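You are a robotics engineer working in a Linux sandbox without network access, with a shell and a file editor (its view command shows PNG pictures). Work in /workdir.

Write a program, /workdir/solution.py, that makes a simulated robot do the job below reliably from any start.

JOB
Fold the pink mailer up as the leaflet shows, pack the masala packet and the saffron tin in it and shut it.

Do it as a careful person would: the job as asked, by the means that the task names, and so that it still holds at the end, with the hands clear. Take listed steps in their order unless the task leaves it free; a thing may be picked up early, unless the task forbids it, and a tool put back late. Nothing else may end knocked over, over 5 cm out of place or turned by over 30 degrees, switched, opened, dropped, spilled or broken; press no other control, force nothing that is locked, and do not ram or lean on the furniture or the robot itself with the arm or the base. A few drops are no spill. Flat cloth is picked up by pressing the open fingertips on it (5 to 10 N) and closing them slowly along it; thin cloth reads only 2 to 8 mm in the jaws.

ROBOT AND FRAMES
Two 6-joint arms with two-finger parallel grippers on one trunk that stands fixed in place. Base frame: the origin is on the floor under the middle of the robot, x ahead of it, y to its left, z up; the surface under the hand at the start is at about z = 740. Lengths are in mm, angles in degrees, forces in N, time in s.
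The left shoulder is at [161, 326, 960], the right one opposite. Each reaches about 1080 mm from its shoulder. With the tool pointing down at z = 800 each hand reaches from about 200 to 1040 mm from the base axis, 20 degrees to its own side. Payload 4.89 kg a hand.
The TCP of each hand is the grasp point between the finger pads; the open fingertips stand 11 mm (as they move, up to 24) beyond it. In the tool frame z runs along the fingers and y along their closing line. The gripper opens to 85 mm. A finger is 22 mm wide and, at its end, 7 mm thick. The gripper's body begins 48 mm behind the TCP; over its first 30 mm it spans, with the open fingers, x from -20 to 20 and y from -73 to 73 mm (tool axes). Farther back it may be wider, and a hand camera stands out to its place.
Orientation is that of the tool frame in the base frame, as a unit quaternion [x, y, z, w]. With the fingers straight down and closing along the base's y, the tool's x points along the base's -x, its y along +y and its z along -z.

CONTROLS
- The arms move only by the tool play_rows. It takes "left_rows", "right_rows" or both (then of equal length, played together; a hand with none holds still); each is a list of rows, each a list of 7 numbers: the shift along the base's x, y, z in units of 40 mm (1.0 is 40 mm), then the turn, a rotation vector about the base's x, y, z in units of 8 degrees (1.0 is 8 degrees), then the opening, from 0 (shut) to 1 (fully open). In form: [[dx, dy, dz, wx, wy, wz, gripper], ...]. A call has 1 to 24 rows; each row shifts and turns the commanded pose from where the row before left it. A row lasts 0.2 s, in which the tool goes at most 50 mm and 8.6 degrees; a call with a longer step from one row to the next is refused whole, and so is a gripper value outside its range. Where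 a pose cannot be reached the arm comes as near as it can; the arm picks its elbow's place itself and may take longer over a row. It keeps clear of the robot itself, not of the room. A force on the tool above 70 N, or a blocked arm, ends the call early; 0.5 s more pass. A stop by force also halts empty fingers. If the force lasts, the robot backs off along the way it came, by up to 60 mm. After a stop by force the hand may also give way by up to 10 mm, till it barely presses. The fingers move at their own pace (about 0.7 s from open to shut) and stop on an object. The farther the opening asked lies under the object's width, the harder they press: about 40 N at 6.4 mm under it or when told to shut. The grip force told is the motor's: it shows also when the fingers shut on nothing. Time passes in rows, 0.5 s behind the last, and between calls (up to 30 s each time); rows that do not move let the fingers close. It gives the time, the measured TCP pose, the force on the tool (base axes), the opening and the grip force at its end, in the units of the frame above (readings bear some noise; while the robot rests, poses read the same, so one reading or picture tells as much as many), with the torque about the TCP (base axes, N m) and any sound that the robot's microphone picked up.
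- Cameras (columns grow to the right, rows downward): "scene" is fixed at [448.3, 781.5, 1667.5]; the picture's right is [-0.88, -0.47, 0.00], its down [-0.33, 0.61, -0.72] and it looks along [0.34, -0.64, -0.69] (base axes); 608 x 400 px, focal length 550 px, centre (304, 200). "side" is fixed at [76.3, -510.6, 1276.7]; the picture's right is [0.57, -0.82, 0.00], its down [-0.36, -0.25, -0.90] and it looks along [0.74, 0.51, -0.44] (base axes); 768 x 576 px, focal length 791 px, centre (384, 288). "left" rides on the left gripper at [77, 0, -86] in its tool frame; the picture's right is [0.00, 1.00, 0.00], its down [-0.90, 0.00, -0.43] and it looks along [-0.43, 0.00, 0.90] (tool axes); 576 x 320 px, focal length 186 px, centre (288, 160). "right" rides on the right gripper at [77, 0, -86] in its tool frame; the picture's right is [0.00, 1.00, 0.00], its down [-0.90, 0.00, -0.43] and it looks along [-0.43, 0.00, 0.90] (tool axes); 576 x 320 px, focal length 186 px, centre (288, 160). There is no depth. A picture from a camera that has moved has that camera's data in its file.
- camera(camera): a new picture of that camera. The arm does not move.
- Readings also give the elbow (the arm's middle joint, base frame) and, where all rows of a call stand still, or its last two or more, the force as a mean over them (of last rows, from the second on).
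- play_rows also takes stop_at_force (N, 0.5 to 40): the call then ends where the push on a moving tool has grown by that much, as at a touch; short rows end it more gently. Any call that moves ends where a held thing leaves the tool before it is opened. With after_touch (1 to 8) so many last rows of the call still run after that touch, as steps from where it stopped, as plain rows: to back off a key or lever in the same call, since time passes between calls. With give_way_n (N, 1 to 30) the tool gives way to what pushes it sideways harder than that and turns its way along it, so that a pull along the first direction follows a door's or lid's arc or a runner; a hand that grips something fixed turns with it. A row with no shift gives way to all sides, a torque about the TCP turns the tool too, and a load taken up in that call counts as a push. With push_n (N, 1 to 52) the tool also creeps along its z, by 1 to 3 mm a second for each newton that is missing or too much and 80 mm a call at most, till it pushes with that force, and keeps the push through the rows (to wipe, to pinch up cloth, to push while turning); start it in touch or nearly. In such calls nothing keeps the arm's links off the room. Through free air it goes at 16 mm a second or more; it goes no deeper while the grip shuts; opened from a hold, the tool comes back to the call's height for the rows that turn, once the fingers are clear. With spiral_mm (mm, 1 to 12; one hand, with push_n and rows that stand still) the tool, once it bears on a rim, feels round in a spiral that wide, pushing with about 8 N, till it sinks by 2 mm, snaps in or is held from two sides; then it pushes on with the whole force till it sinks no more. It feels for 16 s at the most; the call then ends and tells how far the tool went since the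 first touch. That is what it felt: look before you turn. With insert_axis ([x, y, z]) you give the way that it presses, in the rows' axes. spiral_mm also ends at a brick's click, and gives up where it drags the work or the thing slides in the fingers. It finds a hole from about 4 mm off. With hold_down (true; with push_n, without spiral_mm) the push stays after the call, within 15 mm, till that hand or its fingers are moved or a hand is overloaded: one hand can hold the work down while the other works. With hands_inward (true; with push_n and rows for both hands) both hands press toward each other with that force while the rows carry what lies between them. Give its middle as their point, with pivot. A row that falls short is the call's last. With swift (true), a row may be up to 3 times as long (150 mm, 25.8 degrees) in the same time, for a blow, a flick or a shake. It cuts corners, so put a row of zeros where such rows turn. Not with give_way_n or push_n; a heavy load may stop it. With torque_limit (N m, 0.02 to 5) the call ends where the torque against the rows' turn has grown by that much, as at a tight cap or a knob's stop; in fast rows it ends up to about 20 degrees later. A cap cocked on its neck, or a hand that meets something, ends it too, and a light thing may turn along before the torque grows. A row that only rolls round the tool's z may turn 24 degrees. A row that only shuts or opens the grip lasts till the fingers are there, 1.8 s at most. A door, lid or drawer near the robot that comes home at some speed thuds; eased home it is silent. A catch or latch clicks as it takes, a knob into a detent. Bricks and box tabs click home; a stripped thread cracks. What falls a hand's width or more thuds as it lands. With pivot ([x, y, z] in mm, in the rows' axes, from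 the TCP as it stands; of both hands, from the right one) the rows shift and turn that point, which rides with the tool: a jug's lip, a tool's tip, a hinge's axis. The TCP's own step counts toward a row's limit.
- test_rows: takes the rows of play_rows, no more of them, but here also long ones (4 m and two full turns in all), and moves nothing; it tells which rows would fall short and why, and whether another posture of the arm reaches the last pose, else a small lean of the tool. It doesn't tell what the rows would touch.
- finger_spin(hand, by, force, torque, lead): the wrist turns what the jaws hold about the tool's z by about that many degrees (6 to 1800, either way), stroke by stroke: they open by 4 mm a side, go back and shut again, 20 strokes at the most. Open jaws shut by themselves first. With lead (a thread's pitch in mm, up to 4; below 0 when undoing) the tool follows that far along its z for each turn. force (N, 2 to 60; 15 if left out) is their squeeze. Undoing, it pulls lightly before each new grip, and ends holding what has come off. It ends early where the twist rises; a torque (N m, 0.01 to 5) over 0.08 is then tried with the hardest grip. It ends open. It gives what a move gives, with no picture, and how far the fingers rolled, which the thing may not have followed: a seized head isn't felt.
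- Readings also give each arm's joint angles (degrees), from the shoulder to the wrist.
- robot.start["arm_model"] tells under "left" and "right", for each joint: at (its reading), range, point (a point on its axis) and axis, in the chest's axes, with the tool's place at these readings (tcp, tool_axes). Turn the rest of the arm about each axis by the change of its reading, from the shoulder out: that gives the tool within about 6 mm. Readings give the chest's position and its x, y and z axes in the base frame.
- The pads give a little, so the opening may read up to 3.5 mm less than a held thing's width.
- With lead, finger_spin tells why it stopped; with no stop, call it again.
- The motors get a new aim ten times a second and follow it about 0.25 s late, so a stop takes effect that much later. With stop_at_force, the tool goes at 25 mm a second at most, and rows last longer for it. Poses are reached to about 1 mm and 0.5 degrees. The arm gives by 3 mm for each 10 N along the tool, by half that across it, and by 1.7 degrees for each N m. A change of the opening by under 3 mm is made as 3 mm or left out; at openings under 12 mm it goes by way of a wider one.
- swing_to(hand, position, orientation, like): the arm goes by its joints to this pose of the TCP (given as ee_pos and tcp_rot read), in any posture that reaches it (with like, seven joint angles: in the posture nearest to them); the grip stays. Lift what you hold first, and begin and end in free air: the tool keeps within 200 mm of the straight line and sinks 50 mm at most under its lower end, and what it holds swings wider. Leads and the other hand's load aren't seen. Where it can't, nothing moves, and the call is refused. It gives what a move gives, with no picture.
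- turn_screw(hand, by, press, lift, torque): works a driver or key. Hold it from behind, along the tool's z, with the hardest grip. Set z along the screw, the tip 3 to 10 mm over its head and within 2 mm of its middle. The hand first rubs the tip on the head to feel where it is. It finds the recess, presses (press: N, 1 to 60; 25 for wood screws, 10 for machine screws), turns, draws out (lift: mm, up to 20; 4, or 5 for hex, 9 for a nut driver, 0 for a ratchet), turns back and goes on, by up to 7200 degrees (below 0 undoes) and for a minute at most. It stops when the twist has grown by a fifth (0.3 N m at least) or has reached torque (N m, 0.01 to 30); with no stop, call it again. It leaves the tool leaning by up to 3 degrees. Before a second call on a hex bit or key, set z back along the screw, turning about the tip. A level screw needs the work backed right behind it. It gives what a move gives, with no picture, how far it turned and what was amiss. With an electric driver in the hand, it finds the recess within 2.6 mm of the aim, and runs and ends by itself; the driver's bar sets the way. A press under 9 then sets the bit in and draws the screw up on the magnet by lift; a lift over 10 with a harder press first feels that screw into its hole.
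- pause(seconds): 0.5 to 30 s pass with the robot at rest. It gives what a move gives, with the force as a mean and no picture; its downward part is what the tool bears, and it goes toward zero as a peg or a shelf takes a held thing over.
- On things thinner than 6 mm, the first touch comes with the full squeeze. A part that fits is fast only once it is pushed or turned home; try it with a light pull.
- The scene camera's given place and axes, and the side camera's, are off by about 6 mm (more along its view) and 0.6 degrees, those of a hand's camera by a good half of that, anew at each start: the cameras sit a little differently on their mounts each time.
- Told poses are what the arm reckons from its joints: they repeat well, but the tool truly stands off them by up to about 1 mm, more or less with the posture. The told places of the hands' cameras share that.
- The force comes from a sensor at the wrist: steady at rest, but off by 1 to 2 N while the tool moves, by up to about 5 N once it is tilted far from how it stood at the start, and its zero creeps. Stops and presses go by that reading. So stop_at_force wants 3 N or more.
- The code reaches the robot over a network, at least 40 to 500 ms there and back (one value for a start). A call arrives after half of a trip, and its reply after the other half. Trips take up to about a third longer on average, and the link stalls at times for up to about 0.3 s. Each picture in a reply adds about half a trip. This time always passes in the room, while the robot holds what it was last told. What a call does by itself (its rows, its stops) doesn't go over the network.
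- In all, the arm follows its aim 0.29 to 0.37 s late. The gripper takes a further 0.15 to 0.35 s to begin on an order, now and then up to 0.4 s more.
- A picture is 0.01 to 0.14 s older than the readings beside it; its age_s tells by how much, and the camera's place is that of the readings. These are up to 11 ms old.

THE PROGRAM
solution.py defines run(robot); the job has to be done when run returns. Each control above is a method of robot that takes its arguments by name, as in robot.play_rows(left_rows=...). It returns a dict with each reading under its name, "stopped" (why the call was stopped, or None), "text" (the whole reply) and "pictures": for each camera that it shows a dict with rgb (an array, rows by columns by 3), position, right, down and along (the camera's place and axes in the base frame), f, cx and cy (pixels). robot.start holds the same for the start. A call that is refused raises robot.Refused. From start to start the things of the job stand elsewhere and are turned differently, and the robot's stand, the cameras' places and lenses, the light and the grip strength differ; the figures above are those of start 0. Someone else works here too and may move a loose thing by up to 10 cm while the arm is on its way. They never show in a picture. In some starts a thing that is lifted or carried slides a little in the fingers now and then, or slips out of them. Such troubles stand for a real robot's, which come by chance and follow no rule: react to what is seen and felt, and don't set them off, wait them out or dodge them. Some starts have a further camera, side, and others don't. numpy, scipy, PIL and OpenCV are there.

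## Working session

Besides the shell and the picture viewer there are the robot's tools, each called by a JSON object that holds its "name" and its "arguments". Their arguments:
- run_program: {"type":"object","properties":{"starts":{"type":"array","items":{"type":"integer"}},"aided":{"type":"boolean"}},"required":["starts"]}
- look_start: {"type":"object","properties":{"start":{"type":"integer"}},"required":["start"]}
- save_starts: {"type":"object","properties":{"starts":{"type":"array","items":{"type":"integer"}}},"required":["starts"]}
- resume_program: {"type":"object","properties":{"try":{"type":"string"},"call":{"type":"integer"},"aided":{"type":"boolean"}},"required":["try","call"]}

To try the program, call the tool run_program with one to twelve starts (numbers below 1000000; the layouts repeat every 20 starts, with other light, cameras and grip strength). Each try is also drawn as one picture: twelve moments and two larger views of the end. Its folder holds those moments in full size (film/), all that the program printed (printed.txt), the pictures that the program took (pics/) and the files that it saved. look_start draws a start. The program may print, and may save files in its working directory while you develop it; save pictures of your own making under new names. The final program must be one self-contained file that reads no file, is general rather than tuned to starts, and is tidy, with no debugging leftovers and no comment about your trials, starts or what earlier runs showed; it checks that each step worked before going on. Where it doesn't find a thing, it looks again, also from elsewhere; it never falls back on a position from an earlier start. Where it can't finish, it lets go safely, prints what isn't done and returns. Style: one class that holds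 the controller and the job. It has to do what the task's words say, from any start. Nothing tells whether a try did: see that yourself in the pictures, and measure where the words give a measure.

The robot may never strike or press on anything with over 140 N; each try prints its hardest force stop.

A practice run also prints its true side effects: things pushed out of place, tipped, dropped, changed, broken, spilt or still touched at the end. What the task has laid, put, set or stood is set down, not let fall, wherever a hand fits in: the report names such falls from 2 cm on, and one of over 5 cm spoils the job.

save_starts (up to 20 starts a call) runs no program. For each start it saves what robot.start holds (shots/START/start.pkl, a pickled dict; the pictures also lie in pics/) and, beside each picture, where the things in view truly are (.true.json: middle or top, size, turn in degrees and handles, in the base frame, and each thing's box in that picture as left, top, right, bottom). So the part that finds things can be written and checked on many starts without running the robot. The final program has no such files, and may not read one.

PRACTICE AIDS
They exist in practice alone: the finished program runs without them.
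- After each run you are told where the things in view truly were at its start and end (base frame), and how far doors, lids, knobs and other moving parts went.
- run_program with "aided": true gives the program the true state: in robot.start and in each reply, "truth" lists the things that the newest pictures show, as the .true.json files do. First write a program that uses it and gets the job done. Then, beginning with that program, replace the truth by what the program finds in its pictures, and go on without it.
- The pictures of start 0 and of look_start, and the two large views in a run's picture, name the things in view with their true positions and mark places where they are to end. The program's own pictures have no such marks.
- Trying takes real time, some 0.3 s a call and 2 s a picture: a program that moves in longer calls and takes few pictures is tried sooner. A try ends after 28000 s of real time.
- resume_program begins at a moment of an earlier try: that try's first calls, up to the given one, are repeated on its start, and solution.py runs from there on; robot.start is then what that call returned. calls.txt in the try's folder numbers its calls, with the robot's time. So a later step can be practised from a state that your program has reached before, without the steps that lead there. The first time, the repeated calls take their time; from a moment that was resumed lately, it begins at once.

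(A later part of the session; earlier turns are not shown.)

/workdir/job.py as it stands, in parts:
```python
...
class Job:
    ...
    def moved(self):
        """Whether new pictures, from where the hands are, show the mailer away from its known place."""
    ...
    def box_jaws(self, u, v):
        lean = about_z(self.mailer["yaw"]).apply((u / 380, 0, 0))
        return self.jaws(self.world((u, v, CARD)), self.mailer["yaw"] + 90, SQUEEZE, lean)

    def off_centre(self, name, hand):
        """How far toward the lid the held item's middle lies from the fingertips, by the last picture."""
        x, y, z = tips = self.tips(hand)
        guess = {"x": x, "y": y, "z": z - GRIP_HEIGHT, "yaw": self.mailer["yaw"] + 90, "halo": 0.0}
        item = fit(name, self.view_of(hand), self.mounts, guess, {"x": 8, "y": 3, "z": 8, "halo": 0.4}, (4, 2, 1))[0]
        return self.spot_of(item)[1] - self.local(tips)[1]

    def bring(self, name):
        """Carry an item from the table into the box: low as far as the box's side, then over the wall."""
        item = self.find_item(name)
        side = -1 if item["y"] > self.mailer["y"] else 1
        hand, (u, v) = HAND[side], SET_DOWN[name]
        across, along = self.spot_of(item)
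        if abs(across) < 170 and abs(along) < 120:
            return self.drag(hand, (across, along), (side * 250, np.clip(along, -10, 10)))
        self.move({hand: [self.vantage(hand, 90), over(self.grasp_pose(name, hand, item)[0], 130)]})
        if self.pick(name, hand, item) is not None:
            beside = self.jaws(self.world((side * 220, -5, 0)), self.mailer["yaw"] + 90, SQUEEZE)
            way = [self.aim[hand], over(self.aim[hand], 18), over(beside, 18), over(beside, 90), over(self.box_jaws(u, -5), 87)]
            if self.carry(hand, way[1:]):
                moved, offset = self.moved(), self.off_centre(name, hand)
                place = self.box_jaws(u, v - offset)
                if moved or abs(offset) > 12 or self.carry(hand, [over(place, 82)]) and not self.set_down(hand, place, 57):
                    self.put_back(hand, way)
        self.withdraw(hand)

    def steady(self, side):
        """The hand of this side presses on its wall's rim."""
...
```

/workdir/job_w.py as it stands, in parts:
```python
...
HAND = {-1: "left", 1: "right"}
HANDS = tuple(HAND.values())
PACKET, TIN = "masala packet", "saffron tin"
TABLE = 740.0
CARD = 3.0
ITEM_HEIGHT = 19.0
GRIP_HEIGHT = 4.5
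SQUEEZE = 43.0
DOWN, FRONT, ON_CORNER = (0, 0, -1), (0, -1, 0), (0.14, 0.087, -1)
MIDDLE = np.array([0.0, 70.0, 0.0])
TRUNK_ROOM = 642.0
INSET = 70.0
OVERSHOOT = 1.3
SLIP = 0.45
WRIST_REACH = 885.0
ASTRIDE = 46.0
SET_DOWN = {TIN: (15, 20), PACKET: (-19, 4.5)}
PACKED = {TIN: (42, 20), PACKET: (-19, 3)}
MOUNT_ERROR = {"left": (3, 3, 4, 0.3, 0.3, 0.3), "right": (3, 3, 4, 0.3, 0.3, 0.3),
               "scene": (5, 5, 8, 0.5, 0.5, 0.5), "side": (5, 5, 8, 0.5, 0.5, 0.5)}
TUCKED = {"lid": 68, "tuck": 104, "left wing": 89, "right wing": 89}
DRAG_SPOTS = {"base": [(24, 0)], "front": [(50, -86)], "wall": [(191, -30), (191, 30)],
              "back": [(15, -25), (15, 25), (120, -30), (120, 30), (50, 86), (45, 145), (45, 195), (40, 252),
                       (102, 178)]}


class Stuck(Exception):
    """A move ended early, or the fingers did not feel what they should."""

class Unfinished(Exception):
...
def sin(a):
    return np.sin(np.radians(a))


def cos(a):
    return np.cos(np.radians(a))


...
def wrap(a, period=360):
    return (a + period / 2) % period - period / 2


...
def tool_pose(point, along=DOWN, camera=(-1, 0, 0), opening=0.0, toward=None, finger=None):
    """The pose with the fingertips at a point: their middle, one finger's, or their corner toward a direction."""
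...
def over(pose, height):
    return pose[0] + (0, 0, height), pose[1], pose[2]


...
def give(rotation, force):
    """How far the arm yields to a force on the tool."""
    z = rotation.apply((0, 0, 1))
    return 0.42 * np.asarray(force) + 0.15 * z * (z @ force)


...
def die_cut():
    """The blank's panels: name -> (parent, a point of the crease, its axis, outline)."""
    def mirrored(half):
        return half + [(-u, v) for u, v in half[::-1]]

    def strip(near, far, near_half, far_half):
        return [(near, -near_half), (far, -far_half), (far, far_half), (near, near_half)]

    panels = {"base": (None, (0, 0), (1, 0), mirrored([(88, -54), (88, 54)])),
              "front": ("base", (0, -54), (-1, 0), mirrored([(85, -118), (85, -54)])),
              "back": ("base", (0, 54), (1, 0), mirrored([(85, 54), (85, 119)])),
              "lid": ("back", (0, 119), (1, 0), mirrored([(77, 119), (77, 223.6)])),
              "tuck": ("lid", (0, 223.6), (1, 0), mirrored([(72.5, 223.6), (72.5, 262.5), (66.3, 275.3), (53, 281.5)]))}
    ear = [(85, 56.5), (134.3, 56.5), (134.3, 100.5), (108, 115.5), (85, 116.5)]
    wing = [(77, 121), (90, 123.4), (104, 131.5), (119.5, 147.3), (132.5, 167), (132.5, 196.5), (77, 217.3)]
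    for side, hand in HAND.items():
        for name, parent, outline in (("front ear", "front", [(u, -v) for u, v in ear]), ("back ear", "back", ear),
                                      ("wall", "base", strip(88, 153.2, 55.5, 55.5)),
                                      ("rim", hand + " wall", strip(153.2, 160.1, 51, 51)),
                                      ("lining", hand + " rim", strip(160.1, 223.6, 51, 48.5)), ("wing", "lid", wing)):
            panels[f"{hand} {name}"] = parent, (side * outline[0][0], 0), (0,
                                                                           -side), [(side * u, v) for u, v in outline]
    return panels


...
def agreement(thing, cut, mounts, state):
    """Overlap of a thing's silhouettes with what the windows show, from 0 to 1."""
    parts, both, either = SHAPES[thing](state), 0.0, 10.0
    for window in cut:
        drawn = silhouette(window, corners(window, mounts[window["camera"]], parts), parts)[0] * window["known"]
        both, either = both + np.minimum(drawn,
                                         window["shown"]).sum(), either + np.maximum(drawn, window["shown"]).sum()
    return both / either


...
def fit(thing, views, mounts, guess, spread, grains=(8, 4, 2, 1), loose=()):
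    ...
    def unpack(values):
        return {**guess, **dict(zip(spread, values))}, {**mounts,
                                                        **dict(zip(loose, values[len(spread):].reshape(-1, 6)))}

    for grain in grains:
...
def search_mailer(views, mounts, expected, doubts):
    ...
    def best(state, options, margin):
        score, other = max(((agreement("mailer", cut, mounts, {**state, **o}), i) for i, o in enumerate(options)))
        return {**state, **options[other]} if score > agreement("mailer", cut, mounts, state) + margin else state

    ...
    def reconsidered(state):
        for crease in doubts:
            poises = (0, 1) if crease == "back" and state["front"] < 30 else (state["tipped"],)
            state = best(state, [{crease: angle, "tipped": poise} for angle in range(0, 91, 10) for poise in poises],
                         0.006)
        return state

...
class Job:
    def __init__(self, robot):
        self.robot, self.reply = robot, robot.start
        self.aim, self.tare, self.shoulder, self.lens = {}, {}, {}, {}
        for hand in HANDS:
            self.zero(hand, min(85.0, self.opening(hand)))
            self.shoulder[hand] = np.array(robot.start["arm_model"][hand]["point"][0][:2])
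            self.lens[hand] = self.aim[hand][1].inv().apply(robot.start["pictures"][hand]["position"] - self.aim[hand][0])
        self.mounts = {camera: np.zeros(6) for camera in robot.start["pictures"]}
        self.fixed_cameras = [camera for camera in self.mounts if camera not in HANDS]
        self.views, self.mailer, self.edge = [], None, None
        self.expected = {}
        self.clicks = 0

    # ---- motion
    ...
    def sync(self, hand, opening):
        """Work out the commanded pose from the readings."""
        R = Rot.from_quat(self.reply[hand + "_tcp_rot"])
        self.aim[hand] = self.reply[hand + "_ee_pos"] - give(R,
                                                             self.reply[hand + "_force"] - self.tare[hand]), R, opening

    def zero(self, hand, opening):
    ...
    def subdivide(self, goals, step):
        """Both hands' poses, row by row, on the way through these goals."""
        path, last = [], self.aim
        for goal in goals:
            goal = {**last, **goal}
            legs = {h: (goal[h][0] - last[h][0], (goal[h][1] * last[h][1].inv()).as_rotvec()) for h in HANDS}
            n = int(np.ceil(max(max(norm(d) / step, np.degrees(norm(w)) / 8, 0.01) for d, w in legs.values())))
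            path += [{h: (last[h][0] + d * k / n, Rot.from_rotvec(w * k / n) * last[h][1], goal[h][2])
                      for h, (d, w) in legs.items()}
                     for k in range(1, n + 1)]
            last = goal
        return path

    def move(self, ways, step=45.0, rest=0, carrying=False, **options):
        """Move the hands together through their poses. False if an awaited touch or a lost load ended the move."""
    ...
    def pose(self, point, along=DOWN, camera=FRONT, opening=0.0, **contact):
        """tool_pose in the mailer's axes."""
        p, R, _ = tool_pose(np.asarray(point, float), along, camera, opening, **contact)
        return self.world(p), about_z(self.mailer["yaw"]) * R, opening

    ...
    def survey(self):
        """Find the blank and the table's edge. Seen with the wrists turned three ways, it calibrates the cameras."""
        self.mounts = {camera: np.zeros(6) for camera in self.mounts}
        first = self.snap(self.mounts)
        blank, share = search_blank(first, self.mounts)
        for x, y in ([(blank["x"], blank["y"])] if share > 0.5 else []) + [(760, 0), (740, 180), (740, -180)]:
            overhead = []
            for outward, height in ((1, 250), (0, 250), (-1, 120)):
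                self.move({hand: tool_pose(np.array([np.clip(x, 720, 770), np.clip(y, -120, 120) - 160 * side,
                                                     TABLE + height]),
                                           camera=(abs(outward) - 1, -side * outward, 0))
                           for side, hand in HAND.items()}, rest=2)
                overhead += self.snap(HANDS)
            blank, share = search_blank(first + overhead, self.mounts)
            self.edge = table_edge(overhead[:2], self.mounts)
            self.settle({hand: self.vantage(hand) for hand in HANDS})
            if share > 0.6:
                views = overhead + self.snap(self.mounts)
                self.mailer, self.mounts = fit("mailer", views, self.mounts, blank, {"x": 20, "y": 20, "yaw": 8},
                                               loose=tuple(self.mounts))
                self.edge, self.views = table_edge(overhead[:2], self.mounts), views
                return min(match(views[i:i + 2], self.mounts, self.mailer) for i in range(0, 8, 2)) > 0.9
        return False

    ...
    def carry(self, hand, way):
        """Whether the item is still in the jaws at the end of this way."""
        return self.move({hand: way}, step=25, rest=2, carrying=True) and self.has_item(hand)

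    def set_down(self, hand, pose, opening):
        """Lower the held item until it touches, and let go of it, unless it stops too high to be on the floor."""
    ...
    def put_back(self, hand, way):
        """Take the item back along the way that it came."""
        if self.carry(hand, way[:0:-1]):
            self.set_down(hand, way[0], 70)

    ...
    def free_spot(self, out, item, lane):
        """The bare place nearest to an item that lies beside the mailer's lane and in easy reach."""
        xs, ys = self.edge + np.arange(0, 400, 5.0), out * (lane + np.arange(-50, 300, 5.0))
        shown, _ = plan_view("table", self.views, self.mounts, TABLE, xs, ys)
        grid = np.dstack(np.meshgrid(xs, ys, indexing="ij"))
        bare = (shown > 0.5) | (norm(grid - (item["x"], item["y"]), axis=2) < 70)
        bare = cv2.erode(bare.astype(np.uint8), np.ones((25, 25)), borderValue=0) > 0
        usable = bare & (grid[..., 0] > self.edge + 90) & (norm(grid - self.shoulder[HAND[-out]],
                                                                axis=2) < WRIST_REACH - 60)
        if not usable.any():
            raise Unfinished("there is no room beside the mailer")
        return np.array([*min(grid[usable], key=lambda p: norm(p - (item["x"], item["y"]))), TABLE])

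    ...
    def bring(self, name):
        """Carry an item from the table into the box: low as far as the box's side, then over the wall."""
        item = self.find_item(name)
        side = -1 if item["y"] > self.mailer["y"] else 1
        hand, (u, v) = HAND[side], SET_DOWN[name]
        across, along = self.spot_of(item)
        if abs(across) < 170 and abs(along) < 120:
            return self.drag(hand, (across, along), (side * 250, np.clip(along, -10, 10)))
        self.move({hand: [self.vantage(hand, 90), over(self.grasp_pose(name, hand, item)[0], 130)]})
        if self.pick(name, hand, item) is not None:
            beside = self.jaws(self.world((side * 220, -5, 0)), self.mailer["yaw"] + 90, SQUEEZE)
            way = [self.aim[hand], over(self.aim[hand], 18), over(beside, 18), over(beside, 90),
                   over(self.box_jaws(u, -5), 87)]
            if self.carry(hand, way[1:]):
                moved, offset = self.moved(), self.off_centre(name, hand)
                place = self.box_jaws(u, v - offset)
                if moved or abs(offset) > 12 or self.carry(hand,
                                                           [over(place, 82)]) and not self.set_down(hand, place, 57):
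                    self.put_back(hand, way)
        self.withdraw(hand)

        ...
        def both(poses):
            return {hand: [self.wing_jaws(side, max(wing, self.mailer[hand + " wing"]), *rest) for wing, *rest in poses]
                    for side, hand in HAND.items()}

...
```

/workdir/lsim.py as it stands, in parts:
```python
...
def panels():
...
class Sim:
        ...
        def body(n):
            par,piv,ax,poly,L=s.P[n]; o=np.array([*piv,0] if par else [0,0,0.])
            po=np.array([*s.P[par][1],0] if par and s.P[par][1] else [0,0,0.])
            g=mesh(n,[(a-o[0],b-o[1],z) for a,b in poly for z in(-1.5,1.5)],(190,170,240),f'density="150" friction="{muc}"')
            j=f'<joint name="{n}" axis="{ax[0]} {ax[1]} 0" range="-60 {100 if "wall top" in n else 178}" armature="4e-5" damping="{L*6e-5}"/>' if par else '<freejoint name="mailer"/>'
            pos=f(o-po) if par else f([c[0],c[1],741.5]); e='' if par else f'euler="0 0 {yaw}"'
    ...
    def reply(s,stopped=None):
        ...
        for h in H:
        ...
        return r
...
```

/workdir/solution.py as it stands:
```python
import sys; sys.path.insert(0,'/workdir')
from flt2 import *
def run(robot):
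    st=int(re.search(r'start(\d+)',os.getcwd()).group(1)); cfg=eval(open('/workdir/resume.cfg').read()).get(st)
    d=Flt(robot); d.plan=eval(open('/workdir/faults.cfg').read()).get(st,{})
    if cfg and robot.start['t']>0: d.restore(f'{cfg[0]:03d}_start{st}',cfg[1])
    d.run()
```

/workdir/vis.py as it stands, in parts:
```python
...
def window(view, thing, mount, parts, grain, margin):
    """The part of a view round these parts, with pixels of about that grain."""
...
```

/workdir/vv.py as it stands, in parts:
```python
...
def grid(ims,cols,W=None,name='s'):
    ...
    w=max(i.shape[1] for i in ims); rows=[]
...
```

```bash
cd /workdir && sed -n 830,1240p job_w.py
```

```text
        return {hand: [tool_pose(point + (0, 0, CARD), *axis, toward=DOWN)
                       for point, axis in zip(tracks[:, spot], axes)]
                for hand, spot in zip(HANDS, np.unravel_index(gap.argmax(), gap.shape))}

    def slide(self, ways):
        self.approach({h: [over(w[0], 130), over(w[0], 30)] for h, w in ways.items()})
        self.press({h: w[0] for h, w in ways.items()}, 12)
        self.move({h: [pressing(p, 12) for p in w[1:]] for h, w in ways.items()}, step=14, rest=1)
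        self.move({h: [over(w[-1], 8), over(w[-1], 130)] for h, w in ways.items()})

    def place(self, slack=1.0, nearest=TRUNK_ROOM):
        """Slide the blank until it lies square, its base just inside the table's edge but no nearer than this x."""
        x = self.edge + np.clip(nearest - self.edge, 20, 75)
        for _ in range(14):
            turn, middle = wrap(-90 - self.mailer["yaw"]), self.world(MIDDLE)
            if abs(self.mailer["x"] - x) + 3.5 * abs(turn) < 7 * slack and abs(self.mailer["y"]) < 25 * slack:
                return True
            home, centre = (x + MIDDLE[1], 0, TABLE) - middle, (self.edge + 140, 0, TABLE) - middle
            options = [(home, turn)] if abs(turn) < 50 else []
            options += [(centre, np.clip(turn, -90, 90)), (centre, 0)] if centre[0] > -35 else [(centre, 0)]
            strokes = (self.stroke(share * shift, share * by) for shift, by in options for share in (1, 0.75, 0.5, 0.3))
            ways = next(filter(None, strokes), None)
            if ways is None:
                break
            self.slide(ways)
            self.look()
        raise Stuck("the blank does not come to the table's edge")

    # ---- front and back wall

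    def front_push(self, hinge_v, radius, angle, pitch=55.0):
        """The shut fingertips under the card that stands out toward the robot from this hinge."""
        out, normal = np.array([0, -cos(angle), sin(angle)]), np.array([0, sin(angle), cos(angle)])
        return self.pose((32, hinge_v, CARD / 2) + radius * out - CARD / 2 * normal, (0, sin(pitch), -cos(pitch)),
                         toward=normal)

    def raise_back(self):
        """Hold the back wall down and tilt the base up against it: the crease then keeps the lid off the table."""
        self.place(1.5)
        way = [self.front_push(54, 158, a) for a in (-10, *range(0, 51, 5))]
        wait, spot = self.shifted(way[0], (0, -30, 0)), self.pin(-30, 84, 10)
        self.approach({"left": over(spot, 80), "right": over(wait, 90)})
        self.hold("left", spot)
        self.expected = {"back": 18, "tipped": 1}
        self.move({"right": [wait, way[0]]})
        self.move({"right": way[1:]}, step=15)
        self.move({"right": way[-3:0:-2] + [wait, over(wait, 140)]})
        self.lift("left", 110)
        self.look()
        return self.mailer["back"] > 12

    def rod(self, angle, u=48):
        """The right hand's shut fingers, from the side, under the far end of the lid."""
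        out, normal = np.array([0, cos(angle), sin(angle)]), np.array([0, -sin(angle), cos(angle)])
        return self.pose((u, 54, CARD / 2) + 202 * out - 10 * normal, (-cos(30), 0, -sin(30)), camera=(0, 0, 1))

    def fold_back(self):
        self.place(4)
        ready, spot = self.rod(8, u=150), self.pin(-25, -1, 0, 66)
        self.approach({"left": over(self.pin(-25, 0, 0, 40), 100), "right": over(ready, 150)})
        self.hold("left", spot, height=45)
        self.expected = {"back": 68, "tipped": 0}
        self.move({"right": [ready, self.rod(8)]})
        self.move({"right": [self.rod(a) for a in range(15, 141, 5)]}, step=30)
        self.move({"right": [self.rod(a) for a in range(130, 59, -10)] + [self.rod(60, u=190)]})
        self.move({"left": [over(spot, 8), self.shifted(spot, (0, -20, 25)), self.shifted(spot, (0, -20, 80))]})
        self.look()
        return self.mailer["back"] > 50

    def fold_front(self):
        self.place(1.7)
        under, spot = self.front_push(-54, 50, -30), self.pin(-42, 12, 22, 10)
        wait = self.shifted(under, (0, -32, 0))
        self.approach({"left": over(spot, 110), "right": over(wait, 110)})
        self.hold("left", spot, 24)
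        self.expected = {"front": 66}
        self.move({"right": [wait, under]})
        way = [self.front_push(-54, 48, a, np.interp(a, (60, 130), (55, 35))) for a in range(-20, 141, 10)]
        self.move({"right": way}, step=12)
        self.move({"right": way[-2:7:-2] + [over(wait, 60), over(wait, 140)]})
        self.lift("left", 110)
        self.look()
        return self.mailer["front"] > 50

    # ---- ears and side walls

    def hold_base(self, side, ready):
        """The other hand holds the base down, while the hand of this side waits at the ready pose."""
        spot = self.pin(-side * 28, 4, 8, 8)
        self.approach({HAND[-side]: over(spot, 90), HAND[side]: ready})
        self.hold(HAND[-side], spot, 22)

    def ear_push(self, side, end, angle):
        up, inward = np.array([0, end * cos(68), sin(68)]), np.array([0, -end * sin(68), cos(68)])
        across = np.array([side, 0, 0])
        out, normal = across * cos(angle) + inward * sin(angle), inward * cos(angle) - across * sin(angle)
        point = (side * 85, end * 54, CARD / 2) + np.interp(angle, (0, 90),
                                                            (26, 14)) * up + 39 * out - CARD / 2 * normal
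        return self.pose(point, (-side * cos(35), 0, -sin(35)), toward=normal)

    def fold_ears(self, side):
        """Both ears of a side are bent far past square, so that they spring back to square."""
        hand = HAND[side]
        front, front_low, middle, back_low, clear = (self.pose((side * 165, v, z), (-side * cos(35), 0, -sin(35)))
                                                     for v, z in ((-95, 140), (-95, 22), (0, 30), (95, 22), (0, 110)))
        ears = [hand + " front ear", hand + " back ear"]
        self.hold_base(side, front)
        self.expected = {"front": 60, "back": 60, **dict.fromkeys(ears, 88)}
        self.move({hand: front_low})
        for end, after in ((-1, back_low), (1, clear)):
            self.move({hand: [self.ear_push(side, end, a) for a in (-25, *range(0, 161, 10))]}, step=12)
            self.move({hand: [self.ear_push(side, end, a) for a in range(140, 39, -20)] + [middle, after]})
        self.lift(HAND[-side], 110)
        self.look()
        return min(self.mailer[ear] for ear in ears) > 60

    def wall_push(self, side, u, v, z, lean, pitch, opening=50.0):
        """The inner fingertip at this point of a side."""
        along = np.array([-side * sin(lean), cos(lean) * sin(pitch), -cos(lean) * cos(pitch)])
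        return self.pose((side * u, v, z), along, (0, -cos(pitch), -sin(pitch)), opening, finger=(-side, 0, 0))

    def raise_flap(self, side):
        """Bend a side flap up from where it overhangs the table."""
        def at(angle, v=-37):
            return self.wall_push(side, 88 + 112 * cos(angle) + 7 * sin(angle), v, 112 * sin(angle) - 12 * cos(angle),
                                  0, 56, 0.0)

        hand = HAND[side]
        self.place(1.5, 0)
        self.hold_base(side, self.wall_push(side, 200, -75, 100, 0, 56, 0.0))
        self.expected = {hand + " wall": 48}
        self.move({hand: [at(-8, -75), at(-8)]})
        self.move({hand: [at(a) for a in range(0, 101, 10)]}, step=20)
        self.move({hand: [at(80), at(60), at(40), at(40, -80), over(at(40, -80), 110)]})
        self.lift(HAND[-side], 110)
        self.look()
        return self.mailer[hand + " wall"] > 32

    def ear_jaws(self, z, opening):
        return self.pose((85, 8, z), (0, sin(28), -cos(28)), opening=opening)

    def square_walls(self):
        """The left fingers draw their ears together, which stands the long walls up; the right ones pinch theirs."""
        def tips(z, opening):
            return self.pose((-outward, 0, z), camera=(-1, 0, 0), opening=opening)

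        outward = np.interp(min(self.mailer["left front ear"], self.mailer["left back ear"]), (68, 75), (96, 90))
        narrowest = np.interp(self.mailer["front"] + self.mailer["back"], (122, 140), (24, 42))
        self.move({"left": tips(150, 85), "right": self.ear_jaws(130, 32)})
        self.approach({"left": tips(75, 85), "right": self.ear_jaws(105, 32)})
        self.expected = {"front": 87, "back": 87, "left wall": 33}
        self.move({"left": tips(56, 85)}, step=10, rest=1)
        for opening in np.linspace(85, narrowest, 4)[1:]:
            self.move({"left": tips(np.interp(opening, (24, 45, 65), (41.5, 46, 52)), opening)}, rest=2)
        self.move({"right": self.ear_jaws(22, 32)}, step=25)
        self.grip("right", 0, 3)
        self.expect_between("right", 1.5, 7, "the ears")
        self.lift("left", 110)
        self.tow("right")
        self.move({"right": over(self.aim["right"], -5)})
        self.look(["left"])
        if min(self.mailer["front"], self.mailer["back"]) < 78:
            raise Stuck("the long walls do not stand upright")

    def tow(self, hand):
        """Slide the held mailer to its working place: square, in the middle and clear of the table's edge."""
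        p, R, opening = self.aim[hand]
        held, turn = self.local(p), about_z(-90 - self.mailer["yaw"])
        self.mailer = {**self.mailer, "x": self.edge + INSET, "y": 0.0, "yaw": -90.0}
        self.move({hand: (self.world(held), turn * R, opening)}, step=15)

    def wall_jaws(self, side, z, opening, u=85.0, v=22.0, lean=0.0):
        """Jaws astride a side wall, the hand leaning over the box by this angle."""
        along = (side * sin(lean), cos(lean) * sin(33), -cos(lean) * cos(33))
        return self.pose((side * u, v, z), along, (0, -cos(33), -sin(33)), opening)

    def roll_wall(self, side):
        """Raise a side wall, roll its lining over the ears, pinch the two together and press the rim till the tabs click."""
        hand = HAND[side]
        self.expected.update({hand + " wall": 90, hand + " rim": 88, hand + " lining": 92})
        way = [self.wall_push(side, 88 + 112 * cos(a) + 7 * sin(a), -12, 112 * sin(a) - 6 * cos(a), 32, 45)
               for a in range(30, 91, 10)]
        self.move({hand: [self.wall_push(side, 225, -25, z, 32, 45) for z in (150, 52)] + way[:1]})
        self.move({hand: way}, step=20)
        way = [(88 - 46 * sin(a) + 6 * cos(a), np.interp(a, (0, 90), (-12, 0)), 72 + 40 * cos(a),
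                np.interp(a, (20, 90), (32, 8)), np.interp(a, (0, 90), (45, 20))) for a in range(15, 91, 15)]
        way += [(41, 4, 59, 5, 22), (43, 9, 47, 2, 26), (47, 14, 37, 0, 30)]
        self.move({hand: [self.wall_push(side, *point) for point in way]}, step=10)
        self.move({hand: self.wall_jaws(side, 25, 46, u=73, lean=8)}, step=10, rest=1)
        self.clicks = 0
        for outward in (5, 7, 3, 9, 5):
            if self.squeeze_wall(side):
                self.seat_wall(side, outward)
            if self.clicks:
                return
        raise Stuck(f"the {hand} wall's tabs do not click")

    def squeeze_wall(self, side):
        """Pinch the lining to the wall. The hand rights itself as it shuts, which lifts the tabs over the base."""
        hand = HAND[side]
        self.grip(hand, np.clip(self.opening(hand) + 4, 20, 46), 0)
        self.move({hand: self.wall_jaws(side, 23, self.aim[hand][2], lean=8)})
        self.grip(hand, 16, 3)
        self.move({hand: [self.wall_jaws(side, 23, 13, lean=lean) for lean in (6, 4, 2, 0)]}, rest=1)
        self.grip(hand, 0, 3)
        return 7 < self.opening(hand) < 12.5

    def seat_wall(self, side, outward):
        """From a pinch: the inner finger keeps the lining upright, while the palm presses the rim down."""
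        hand = HAND[side]
        u = abs(self.local(self.tips(hand))[0])
        self.grip(hand, 15)
        down = [self.wall_jaws(side, z, 15, u + outward) for z in (19, 19, 0, 0)]
        self.move({hand: down + [self.wall_jaws(side, 23, 15, u)]}, step=5)

    def hold_wall(self):
        self.move({"left": self.wall_jaws(-1, 28, 15, v=8)})
        self.grip("left", 0, 3)
        self.expect_between("left", 7, 12.5, "the left wall")
        self.move({"left": over(self.aim["left"], -4)})

    def take_wall(self):
        self.approach({"left": [self.wall_jaws(-1, z, 40, v=v) for z, v in ((130, -30), (85, 8))]})
        self.move({"left": self.wall_jaws(-1, 28, 40, v=8)}, step=15)
        self.hold_wall()

    def let_go(self, hands):
        self.move({hand: (*self.aim[hand][:2], 24.0) for hand in hands}, rest=2)
        self.move({hand: over(self.aim[hand], 130) for hand in hands})

    def lock_walls(self):
        if min(self.mailer[crease] for crease in ("front", "back", "left wall")) > 78:
            self.take_wall()
        else:
            self.square_walls()
            self.roll_wall(-1)
            self.hold_wall()
            self.let_go(["right"])
        self.look(["right"])
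        self.roll_wall(1)
        self.seat_wall(-1, 3)
        self.let_go(HANDS)
        self.expected.update(front=88, back=88)
        self.look()
        return min(self.mailer[crease] for crease in ("front", "back", "left wall", "right wall")) > 78

    def fetch_box(self):
        """Bring the open box back by its left wall if it has left its working place."""
        if np.hypot(self.mailer["x"] - self.edge - INSET,
                    self.mailer["y"]) + 3 * abs(wrap(self.mailer["yaw"] + 90)) > 45:
            self.take_wall()
            self.tow("left")
            self.let_go(["left"])
            self.look()

    # ---- the lid

    def lid_axes(self, lid):
        """The lid's hinge, its way from the hinge and its inner normal."""
        slope = 88 + lid
        hinge = np.array([0, 54 + 65 * cos(88), CARD / 2 + 65 * sin(88)])
        return hinge, np.array([0, cos(slope), sin(slope)]), np.array([0, -sin(slope), cos(slope)])

    def lid_jaws(self, back=0.0, opening=0.0):
        hinge, up, _ = self.lid_axes(self.mailer["lid"])
        along = (sin(55), 0, 0) - up * cos(55)
        return self.pose(hinge + (-62, 0, 0) + 66 * up - back * along, along, (-1, 0, 0), opening)

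    def tuck_push(self, angle):
        hinge, up, inward = self.lid_axes(self.mailer["lid"])
        out, normal = up * cos(angle) + inward * sin(angle), inward * cos(angle) - up * sin(angle)
        return self.pose(hinge + 104.6 * up + 42 * out - CARD / 2 * normal, (-sin(15), 0, -cos(15)), toward=normal)

    def crease_tuck(self):
        """The left hand pinches the lid, and the right one pushes the tuck over."""
        self.fetch_box()
        behind = self.tuck_push(-25)
        self.approach({"left": self.lid_jaws(95, 40), "right": over(behind, 50)})
        self.move({"left": self.lid_jaws(0, 40), "right": behind}, step=25)
        self.grip("left", 0, 3)
        self.expect_between("left", 1.5, 5, "the lid")
        self.expected = {"tuck": 56}
        self.move({"right": [self.tuck_push(a) for a in range(-10, 121, 10)]}, step=10)
        self.move({"right": [self.tuck_push(a) for a in range(100, 19, -20)] + [over(behind, 40)]})
        self.grip("left", 36)
        self.move({"left": self.lid_jaws(110, 36)})
        self.look()
        return self.mailer["tuck"] > 35

    def wing_jaws(self, side, wing, lid, back=0.0, opening=0.0):
        hinge, up, inward = self.lid_axes(lid)
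        out = np.array([side * cos(wing), 0, 0]) + inward * sin(wing)
        along = -(out * sin(35) + up * cos(35))
        return self.pose(hinge + (side * 77, 0, 0) + 56 * up + 26 * out - back * along, along, out, opening)

    def fold_wings(self):
        """Both hands fold the wings and tip the lid by them until they have entered the box."""
        def both(poses):
            return {hand: [self.wing_jaws(side, max(wing, self.mailer[hand + " wing"]), *rest) for wing, *rest in poses]
                    for side, hand in HAND.items()}

        self.fetch_box()
        lid = self.mailer["lid"]
        self.approach(both([(0, lid, 80, 40)]))
        self.move(both([(0, lid, 0, 40)]))
        self.move(both([(0, lid)]), rest=3)
        for hand in HANDS:
            self.expect_between(hand, 1.5, 5, "its wing")
        self.expected = dict(TUCKED)
        self.move(both([(a, 0) for a in range(0, 97, 8)] + [(np.interp(a, (20, 36), (96, 92)), a)
                                                            for a in range(4, 37, 4)]))

    def leave_wing(self, side):
        self.grip(HAND[side], 34)
        self.move({HAND[side]: self.wing_jaws(side, 92, 36, 80, 34)})

    def astride(self, lid, tuck, at=36.0):
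        """One fingertip on the tuck, this far from its crease, the other on the lid."""
        hinge, up, inward = self.lid_axes(lid)
        along_lid, off_lid = 104.6 + at * cos(tuck) + CARD / 2 * sin(tuck), at * sin(tuck) - CARD / 2 * cos(tuck)
        front = hinge + along_lid * up + off_lid * inward
        rear = hinge + (along_lid - np.sqrt(ASTRIDE ** 2 - (off_lid + CARD / 2) ** 2)) * up - CARD / 2 * inward
        return self.pose((front + rear) / 2 + (15, 0, 0), np.cross((1, 0, 0), front - rear), (1, 0, 0), ASTRIDE)

    def tuck_in(self):
        """The right hand bends the tuck under and brings the lid down, while the left one steadies the box."""
        entered = self.mailer["lid"] > 28 and min(self.mailer[hand + " wing"] for hand in HANDS) > 75
        lid, tuck = self.mailer["lid"] + 3 if entered else 36, self.mailer["tuck"]
        if not entered:
            self.fold_wings()
            self.leave_wing(1)
        first = self.astride(lid, tuck)
        way = {"right": [self.pose((150, -90, 230), camera=(1, -1, 0), opening=ASTRIDE), over(first, 70),
                         over(first, 25)]}
        (self.approach if entered else self.move)(way)
        self.expected = dict(TUCKED)
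        self.move({"right": first})
        if not entered:
            self.leave_wing(-1)
        self.steady(-1)
        way = [*np.linspace((lid, tuck, 36), (48, 120, 36), 12),
               (53, 122, 36), (58, 122, 35), (63, 119, 32), (68, 112, 26), (73, 103, 19), (78, 94, 12)]
        self.move({"right": [self.astride(*point) for point in way]}, step=5, rest=1)
        self.lift("right", 100)
        self.lift("left", 100)
        self.look()
        return self.mailer["lid"] > 55 and self.mailer["tuck"] > 92 and min(self.mailer[hand + " wing"] for hand in HANDS) > 75

    def press_lid(self):
        above, near, home = (self.pose((0, -30, z), (0, sin(10), -cos(10))) for z in (170, 115, 61))
        self.approach({"right": [above, near]})
        self.expected = {"lid": 90, "tuck": 90}
        self.move({"right": home}, step=6, rest=2)
        height = self.tips("right")[2] - TABLE
        self.lift("right", 100)
        self.look()
        return height < 71 and self.mailer["lid"] > 84

    # ---- the job

    def attempt(self, what, tries, step, *arguments):
        """Repeat a step until its own check passes."""
        for _ in range(tries):
            try:
                if step(*arguments):
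                    return
            except Stuck as trouble:
                print(f"{what}: {trouble}")
                self.back_off()
                if self.mailer:
                    self.look()
        raise Unfinished("it did not work")

    def steps(self):
        return [("find the blank", 4, self.survey),
                ("clear the packet out of the way", 5, self.make_room, PACKET),
                ("clear the tin out of the way", 5, self.make_room, TIN),
                ("lay the blank at the table's edge", 5, self.place),
                ("crease the back wall", 3, self.raise_back),
                ("fold the back wall", 3, self.fold_back),
                ("fold the front wall", 3, self.fold_front),
                ("fold the right ears", 3, self.fold_ears, 1),
                ("fold the left ears", 3, self.fold_ears, -1),
                ("raise the left wall", 3, self.raise_flap, -1),
                ("raise the right wall", 3, self.raise_flap, 1),
                ("roll the side walls in", 3, self.lock_walls),
                ("pack the tin", 10, self.pack, TIN, 1),
                ("pack the packet", 10, self.pack, PACKET, -1),
                ("fold the tuck", 3, self.crease_tuck),
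                ("tuck the lid in", 4, self.tuck_in),
                ("press the lid shut", 3, self.press_lid)]

    def run(self):
        steps = self.steps()
        for index, step in enumerate(steps):
            try:
                self.attempt(*step)
            except (Unfinished, Stuck, self.robot.Refused) as trouble:
                print(f"Stopped at '{step[0]}': {trouble}. Not done: {', '.join(s[0] for s in steps[index:])}.")
                with suppress(self.robot.Refused):
                    self.back_off()
                return
        print("The mailer is folded, packed and shut.")


def run(robot):
    Job(robot).run()
```

```bash
cd /workdir && cp job_w.py job_t.py && python3 - <<'EOF'
s=open('job_t.py').read()
def rep(a,b):
    global s
    assert s.count(a)==1,(s.count(a),a)
    s=s.replace(a,b)
rep('''DRAG_SPOTS = {"base": [(24, 0)], "front": [(50, -86)], "wall": [(191, -30), (191, 30)],
              "back": [(15, -25), (15, 25), (120, -30), (120, 30), (50, 86), (45, 145), (45, 195), (40, 252),
                       (102, 178)]}
''','''DRAG_SPOTS = {
    "base": [(24, 0)],
    "front": [(50, -86)],
    "wall": [(191, -30), (191, 30)],
    "back": [(15, -25), (15, 25), (120, -30), (120, 30), (50, 86), (45, 145), (45, 195), (40, 252), (102, 178)],
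}
''')
rep('''            panels[f"{hand} {name}"] = parent, (side * outline[0][0], 0), (0,
                                                                           -side), [(side * u, v) for u, v in outline]
''','''            outline = [(side * u, v) for u, v in outline]
            panels[f"{hand} {name}"] = parent, (outline[0][0], 0), (0, -side), outline
''')
rep('''        both, either = both + np.minimum(drawn,
                                         window["shown"]).sum(), either + np.maximum(drawn, window["shown"]).sum()
''','''        both = both + np.minimum(drawn, window["shown"]).sum()
        either = either + np.maximum(drawn, window["shown"]).sum()
''')
rep('''        return {**guess, **dict(zip(spread, values))}, {**mounts,
                                                        **dict(zip(loose, values[len(spread):].reshape(-1, 6)))}
''','''        cameras = dict(zip(loose, values[len(spread):].reshape(-1, 6)))
        return {**guess, **dict(zip(spread, values))}, {**mounts, **cameras}
''')
rep('''            state = best(state, [{crease: angle, "tipped": poise} for angle in range(0, 91, 10) for poise in poises],
                         0.006)
''','''            options = [{crease: angle, "tipped": poise} for angle in range(0, 91, 10) for poise in poises]
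            state = best(state, options, 0.006)
''')
rep('''            self.lens[hand] = self.aim[hand][1].inv().apply(robot.start["pictures"][hand]["position"] - self.aim[hand][0])
''','''            p, R, _ = self.aim[hand]
            self.lens[hand] = R.inv().apply(robot.start["pictures"][hand]["position"] - p)
''')
rep('''        R = Rot.from_quat(self.reply[hand + "_tcp_rot"])
        self.aim[hand] = self.reply[hand + "_ee_pos"] - give(R,
                                                             self.reply[hand + "_force"] - self.tare[hand]), R, opening
''','''        R, force = Rot.from_quat(self.reply[hand + "_tcp_rot"]), self.reply[hand + "_force"] - self.tare[hand]
        self.aim[hand] = self.reply[hand + "_ee_pos"] - give(R, force), R, opening
''')
rep('''                      for h, (d, w) in legs.items()}
                     for k in range(1, n + 1)]
''','''                      for h, (d, w) in legs.items()} for k in range(1, n + 1)]
''')
rep('''            overhead = []
            for outward, height in ((1, 250), (0, 250), (-1, 120)):
                self.move({hand: tool_pose(np.array([np.clip(x, 720, 770), np.clip(y, -120, 120) - 160 * side,
                                                     TABLE + height]),
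                                           camera=(abs(outward) - 1, -side * outward, 0))
                           for side, hand in HAND.items()}, rest=2)
''','''            overhead, below = [], np.array([np.clip(x, 720, 770), np.clip(y, -120, 120), TABLE])
            for outward, height in ((1, 250), (0, 250), (-1, 120)):
                ways = {hand: tool_pose(below + (0, -160 * side, height), camera=(abs(outward) - 1, -side * outward, 0))
                        for side, hand in HAND.items()}
                self.move(ways, rest=2)
''')
rep('''        usable = bare & (grid[..., 0] > self.edge + 90) & (norm(grid - self.shoulder[HAND[-out]],
                                                                axis=2) < WRIST_REACH - 60)
''','''        in_reach = norm(grid - self.shoulder[HAND[-out]], axis=2) < WRIST_REACH - 60
        usable = bare & in_reach & (grid[..., 0] > self.edge + 90)
''')
rep('''                if moved or abs(offset) > 12 or self.carry(hand,
                                                           [over(place, 82)]) and not self.set_down(hand, place, 57):
                    self.put_back(hand, way)
''','''                if moved or abs(offset) > 12:
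                    self.put_back(hand, way)
                elif self.carry(hand, [over(place, 82)]) and not self.set_down(hand, place, 57):
                    self.put_back(hand, way)
''')
rep('''        point = (side * 85, end * 54, CARD / 2) + np.interp(angle, (0, 90),
                                                            (26, 14)) * up + 39 * out - CARD / 2 * normal
        return self.pose(point, (-side * cos(35), 0, -sin(35)), toward=normal)
''','''        hinge = (side * 85, end * 54, CARD / 2) + np.interp(angle, (0, 90), (26, 14)) * up
        return self.pose(hinge + 39 * out - CARD / 2 * normal, (-side * cos(35), 0, -sin(35)), toward=normal)
''')
rep('''"""Raise a side wall, roll its lining over the ears, pinch the two together and press the rim till the tabs click."""''',
    '''"""Raise a side wall, roll its lining over the ears, pinch the two and press the rim till the tabs click."""''')
rep('''        if np.hypot(self.mailer["x"] - self.edge - INSET,
                    self.mailer["y"]) + 3 * abs(wrap(self.mailer["yaw"] + 90)) > 45:
''','''        shift = np.hypot(self.mailer["x"] - self.edge - INSET, self.mailer["y"])
        if shift + 3 * abs(wrap(self.mailer["yaw"] + 90)) > 45:
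''')
rep('''        self.move(both([(a, 0) for a in range(0, 97, 8)] + [(np.interp(a, (20, 36), (96, 92)), a)
                                                            for a in range(4, 37, 4)]))
''','''        folding = [(a, 0) for a in range(0, 97, 8)]
        tipping = [(np.interp(a, (20, 36), (96, 92)), a) for a in range(4, 37, 4)]
        self.move(both(folding + tipping))
''')
rep('''    def leave_wing(self, side):
''','''    def wings_in(self):
        return min(self.mailer[hand + " wing"] for hand in HANDS) > 75

    def leave_wing(self, side):
''')
rep('''        entered = self.mailer["lid"] > 28 and min(self.mailer[hand + " wing"] for hand in HANDS) > 75
''','''        entered = self.mailer["lid"] > 28 and self.wings_in()
''')
rep('''self.mailer["tuck"] > 92 and min(self.mailer[hand + " wing"] for hand in HANDS) > 75
''','''self.mailer["tuck"] > 92 and self.wings_in()
''')
rep('''        self.views, self.mailer, self.edge = [], None, None
        self.expected = {}
        self.clicks = 0
''','''        self.views, self.mailer, self.edge = [], None, None
        self.expected = {}  # crease angles that the step under way should bring about
        self.clicks = 0
''')
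rep('''TABLE = 740.0
CARD = 3.0
ITEM_HEIGHT = 19.0
GRIP_HEIGHT = 4.5
SQUEEZE = 43.0
DOWN, FRONT, ON_CORNER = (0, 0, -1), (0, -1, 0), (0.14, 0.087, -1)
MIDDLE = np.array([0.0, 70.0, 0.0])
TRUNK_ROOM = 642.0
INSET = 70.0
OVERSHOOT = 1.3
SLIP = 0.45
WRIST_REACH = 885.0
ASTRIDE = 46.0
SET_DOWN = {TIN: (15, 20), PACKET: (-19, 4.5)}
PACKED = {TIN: (42, 20), PACKET: (-19, 3)}
''','''TABLE = 740.0
CARD = 3.0
ITEM_HEIGHT = 19.0
GRIP_HEIGHT = 4.5  # fingertips above an item's underside
SQUEEZE = 43.0  # opening asked for when holding an item
DOWN, FRONT, ON_CORNER = (0, 0, -1), (0, -1, 0), (0.14, 0.087, -1)
MIDDLE = np.array([0.0, 70.0, 0.0])  # of the flat blank
TRUNK_ROOM = 642.0  # the least x of the box that leaves room for a hand in front of it
INSET = 70.0  # of the erected box from the table's edge
OVERSHOOT = 1.3  # fingertip travel for each mm that the blank slides
SLIP = 0.45  # the most that a fingertip slips on the card, as a share of its travel
WRIST_REACH = 885.0
ASTRIDE = 46.0  # opening that spans the tuck's crease
SET_DOWN = {TIN: (15, 20), PACKET: (-19, 4.5)}
PACKED = {TIN: (42, 20), PACKET: (-19, 3)}
''')
open('job_t.py','w').write(s)
EOF
awk 'length>120{print FILENAME": "FNR": "length}' job_t.py; python3 -c "
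import job_t, job_v047, numpy as np
assert job_t.PANELS==job_v047.PANELS
assert job_t.DRAG_SPOTS==job_v047.DRAG_SPOTS
print('ok')"
python3 - <<'EOF'
import ast,difflib
def norm(f):
    t=ast.parse(open('/workdir/'+f).read())
    for n in ast.walk(t):
        if isinstance(n,(ast.FunctionDef,ast.ClassDef,ast.Module)) and n.body and isinstance(n.body[0],ast.Expr) and isinstance(getattr(n.body[0],'value',None),ast.Constant):
            n.body=n.body[1:] or [ast.Pass()]
    return ast.unparse(t).splitlines()
for l in difflib.unified_diff(norm('job_v047.py'),norm('job_t.py'),n=0,lineterm=''):
    if not l.startswith('@@'): print(l)
EOF
```

```text
ok
--- 
+++ 
+def row_between(start, end):
+    turn = (end[1] * start[1].inv()).as_rotvec(degrees=True)
+    return [*((end[0] - start[0]) / 40).tolist(), *(turn / 8).tolist(), float(end[2] / 85)]
+
-            panels[f'{hand} {name}'] = (parent, (side * outline[0][0], 0), (0, -side), [(side * u, v) for u, v in outline])
+            outline = [(side * u, v) for u, v in outline]
+            panels[f'{hand} {name}'] = (parent, (outline[0][0], 0), (0, -side), outline)
-    return lambda s: [((prism + s['halo'] * outward) @ turn_matrix((0, 0, 1), s['yaw']).T + (s['x'], s['y'], s['z']), np.zeros(3))]
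+
+    def shape(state):
+        points = (prism + state['halo'] * outward) @ turn_matrix((0, 0, 1), state['yaw']).T
+        return [(points + (state['x'], state['y'], state['z']), np.zeros(3))]
+    return shape
-        both, either = (both + np.minimum(drawn, window['shown']).sum(), either + np.maximum(drawn, window['shown']).sum())
+        both = both + np.minimum(drawn, window['shown']).sum()
+        either = either + np.maximum(drawn, window['shown']).sum()
-        return ({**guess, **dict(zip(spread, values))}, {**mounts, **dict(zip(loose, values[len(spread):].reshape(-1, 6)))})
+        cameras = dict(zip(loose, values[len(spread):].reshape(-1, 6)))
+        return ({**guess, **dict(zip(spread, values))}, {**mounts, **cameras})
-        spread = {'x': 10, 'y': 10, 'yaw': 6, **{c: 10 if c in doubts or (state[c] > 10 and c in ('front', 'back')) else 3 for c in FLAT}}
+        free = doubts + [crease for crease in ('front', 'back') if state[crease] > 10]
+        spread = {'x': 10, 'y': 10, 'yaw': 6, **{crease: 10 if crease in free else 3 for crease in FLAT}}
-            state = best(state, [{crease: angle, 'tipped': poise} for angle in range(0, 91, 10) for poise in poises], 0.006)
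+            options = [{crease: angle, 'tipped': poise} for angle in range(0, 91, 10) for poise in poises]
+            state = best(state, options, 0.006)
-            self.lens[hand] = self.aim[hand][1].inv().apply(robot.start['pictures'][hand]['position'] - self.aim[hand][0])
+            p, R, _ = self.aim[hand]
+            self.lens[hand] = R.inv().apply(robot.start['pictures'][hand]['position'] - p)
-        R = Rot.from_quat(self.reply[hand + '_tcp_rot'])
-        self.aim[hand] = (self.reply[hand + '_ee_pos'] - give(R, self.reply[hand + '_force'] - self.tare[hand]), R, opening)
+        R, force = (Rot.from_quat(self.reply[hand + '_tcp_rot']), self.reply[hand + '_force'] - self.tare[hand])
+        self.aim[hand] = (self.reply[hand + '_ee_pos'] - give(R, force), R, opening)
-            rows = {h + '_rows': [[*((b[h][0] - a[h][0]) / 40).tolist(), *((b[h][1] * a[h][1].inv()).as_rotvec(degrees=True) / 8).tolist(), float(b[h][2] / 85)] for a, b in zip([self.aim] + part, part)] for h in hands}
+            rows = {h + '_rows': [row_between(a[h], b[h]) for a, b in zip([self.aim] + part, part)] for h in hands}
-        return tool_pose(np.array([self.edge - 50 + away, out * (160 + away), TABLE + 210 + away / 2]), sin(35) * heading + (0, 0, -cos(35)), -heading)
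+        point = np.array([self.edge - 50 + away, out * (160 + away), TABLE + 210 + away / 2])
+        return tool_pose(point, sin(35) * heading + (0, 0, -cos(35)), -heading)
-            overhead = []
+            overhead, below = ([], np.array([np.clip(x, 720, 770), np.clip(y, -120, 120), TABLE]))
-                self.move({hand: tool_pose(np.array([np.clip(x, 720, 770), np.clip(y, -120, 120) - 160 * side, TABLE + height]), camera=(abs(outward) - 1, -side * outward, 0)) for side, hand in HAND.items()}, rest=2)
+                ways = {hand: tool_pose(below + (0, -160 * side, height), camera=(abs(outward) - 1, -side * outward, 0)) for side, hand in HAND.items()}
+                self.move(ways, rest=2)
-        shift = np.hypot(state['x'] - self.mailer['x'], state['y'] - self.mailer['y']) + 2 * abs(state['yaw'] - self.mailer['yaw'])
-        return before < 0.6 or (shift > 9 and after > before + 0.03)
+        dx, dy, turn = (state[key] - self.mailer[key] for key in ('x', 'y', 'yaw'))
+        return before < 0.6 or (np.hypot(dx, dy) + 2 * abs(turn) > 9 and after > before + 0.03)
-        return tool_pose(np.add(point, (0, 0, GRIP_HEIGHT + 25 * norm(lean))), sin(15) * heading + (0, 0, -cos(15)) + lean, -heading, opening)
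+        along = sin(15) * heading + (0, 0, -cos(15)) + lean
+        return tool_pose(np.add(point, (0, 0, GRIP_HEIGHT + 25 * norm(lean))), along, -heading, opening)
-        usable = bare & (grid[..., 0] > self.edge + 90) & (norm(grid - self.shoulder[HAND[-out]], axis=2) < WRIST_REACH - 60)
+        in_reach = norm(grid - self.shoulder[HAND[-out]], axis=2) < WRIST_REACH - 60
+        usable = bare & in_reach & (grid[..., 0] > self.edge + 90)
-        return self.jaws(self.world((u, v, CARD)), self.mailer['yaw'] + 90, SQUEEZE, about_z(self.mailer['yaw']).apply((u / 380, 0, 0)))
+        lean = about_z(self.mailer['yaw']).apply((u / 380, 0, 0))
+        return self.jaws(self.world((u, v, CARD)), self.mailer['yaw'] + 90, SQUEEZE, lean)
-                if moved or abs(offset) > 12 or (self.carry(hand, [over(place, 82)]) and (not self.set_down(hand, place, 57))):
+                if moved or abs(offset) > 12:
+                    self.put_back(hand, way)
+                elif self.carry(hand, [over(place, 82)]) and (not self.set_down(hand, place, 57)):
-        self.move({HAND[side]: [self.pose((side * 150, -80, 130), (-side, 1, -2), camera=(side, -1, 0)), self.shifted(rim, (side * 25, 0, 30))]})
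+        outside = self.pose((side * 150, -80, 130), (-side, 1, -2), camera=(side, -1, 0))
+        self.move({HAND[side]: [outside, self.shifted(rim, (side * 25, 0, 30))]})
-            ways = next(filter(None, (self.stroke(share * shift, share * by) for shift, by in options for share in (1, 0.75, 0.5, 0.3))), None)
+            strokes = (self.stroke(share * shift, share * by) for shift, by in options for share in (1, 0.75, 0.5, 0.3))
+            ways = next(filter(None, strokes), None)
-        point = (side * 85, end * 54, CARD / 2) + np.interp(angle, (0, 90), (26, 14)) * up + 39 * out - CARD / 2 * normal
-        return self.pose(point, (-side * cos(35), 0, -sin(35)), toward=normal)
+        hinge = (side * 85, end * 54, CARD / 2) + np.interp(angle, (0, 90), (26, 14)) * up
+        return self.pose(hinge + 39 * out - CARD / 2 * normal, (-side * cos(35), 0, -sin(35)), toward=normal)
-        return self.pose((side * u, v, z), (side * sin(lean), cos(lean) * sin(33), -cos(lean) * cos(33)), (0, -cos(33), -sin(33)), opening)
+        along = (side * sin(lean), cos(lean) * sin(33), -cos(lean) * cos(33))
+        return self.pose((side * u, v, z), along, (0, -cos(33), -sin(33)), opening)
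-        self.move({hand: [self.wall_jaws(side, z, 15, u + outward) for z in (19, 19, 0, 0)] + [self.wall_jaws(side, 23, 15, u)]}, step=5)
+        down = [self.wall_jaws(side, z, 15, u + outward) for z in (19, 19, 0, 0)]
+        self.move({hand: down + [self.wall_jaws(side, 23, 15, u)]}, step=5)
-        if np.hypot(self.mailer['x'] - self.edge - INSET, self.mailer['y']) + 3 * abs(wrap(self.mailer['yaw'] + 90)) > 45:
+        shift = np.hypot(self.mailer['x'] - self.edge - INSET, self.mailer['y'])
+        if shift + 3 * abs(wrap(self.mailer['yaw'] + 90)) > 45:
-        return (np.array([0, 54 + 65 * cos(88), CARD / 2 + 65 * sin(88)]), np.array([0, cos(slope), sin(slope)]), np.array([0, -sin(slope), cos(slope)]))
+        hinge = np.array([0, 54 + 65 * cos(88), CARD / 2 + 65 * sin(88)])
+        return (hinge, np.array([0, cos(slope), sin(slope)]), np.array([0, -sin(slope), cos(slope)]))
-        self.move(both([(a, 0) for a in range(0, 97, 8)] + [(np.interp(a, (20, 36), (96, 92)), a) for a in range(4, 37, 4)]))
+        folding = [(a, 0) for a in range(0, 97, 8)]
+        tipping = [(np.interp(a, (20, 36), (96, 92)), a) for a in range(4, 37, 4)]
+        self.move(both(folding + tipping))
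+
+    def wings_in(self):
+        return min((self.mailer[hand + ' wing'] for hand in HANDS)) > 75
-        entered = self.mailer['lid'] > 28 and min((self.mailer[hand + ' wing'] for hand in HANDS)) > 75
+        entered = self.mailer['lid'] > 28 and self.wings_in()
-        return self.mailer['lid'] > 55 and self.mailer['tuck'] > 92 and (min((self.mailer[hand + ' wing'] for hand in HANDS)) > 75)
+        return self.mailer['lid'] > 55 and self.mailer['tuck'] > 92 and self.wings_in()
-                self.look()
+                if self.mailer:
+                    self.look()
```

```bash
cd /workdir && python3 - <<'EOF'
s=open('job_t.py').read()
a='''                moved, offset = self.moved(), self.off_centre(name, hand)
                place = self.box_jaws(u, v - offset)
                if moved or abs(offset) > 12:
                    self.put_back(hand, way)
                elif self.carry(hand, [over(place, 82)]) and not self.set_down(hand, place, 57):
                    self.put_back(hand, way)
'''
b='''                moved, offset = self.moved(), self.off_centre(name, hand)
                place, amiss = self.box_jaws(u, v - offset), moved or abs(offset) > 12
                if amiss or self.carry(hand, [over(place, 82)]) and not self.set_down(hand, place, 57):
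                    self.put_back(hand, way)
'''
assert s.count(a)==1
open('job.py','w').write(s.replace(a,b))
EOF
cp job.py job_v048.py && cp job.py solution.py && awk 'length>120' solution.py | wc -l && python3 -c "import solution; print('import ok')" && grep -nE "open\(|import |pickle|truth|print\(" solution.py
```

```text
0
import ok
7:import re
8:from contextlib import suppress
10:import cv2
11:import numpy as np
12:from numpy.linalg import norm
13:from scipy.spatial.transform import Rotation as Rot
1200:                print(f"{what}: {trouble}")
1231:                print(f"Stopped at '{step[0]}': {trouble}. Not done: {', '.join(s[0] for s in steps[index:])}.")
1235:        print("The mailer is folded, packed and shut.")
```

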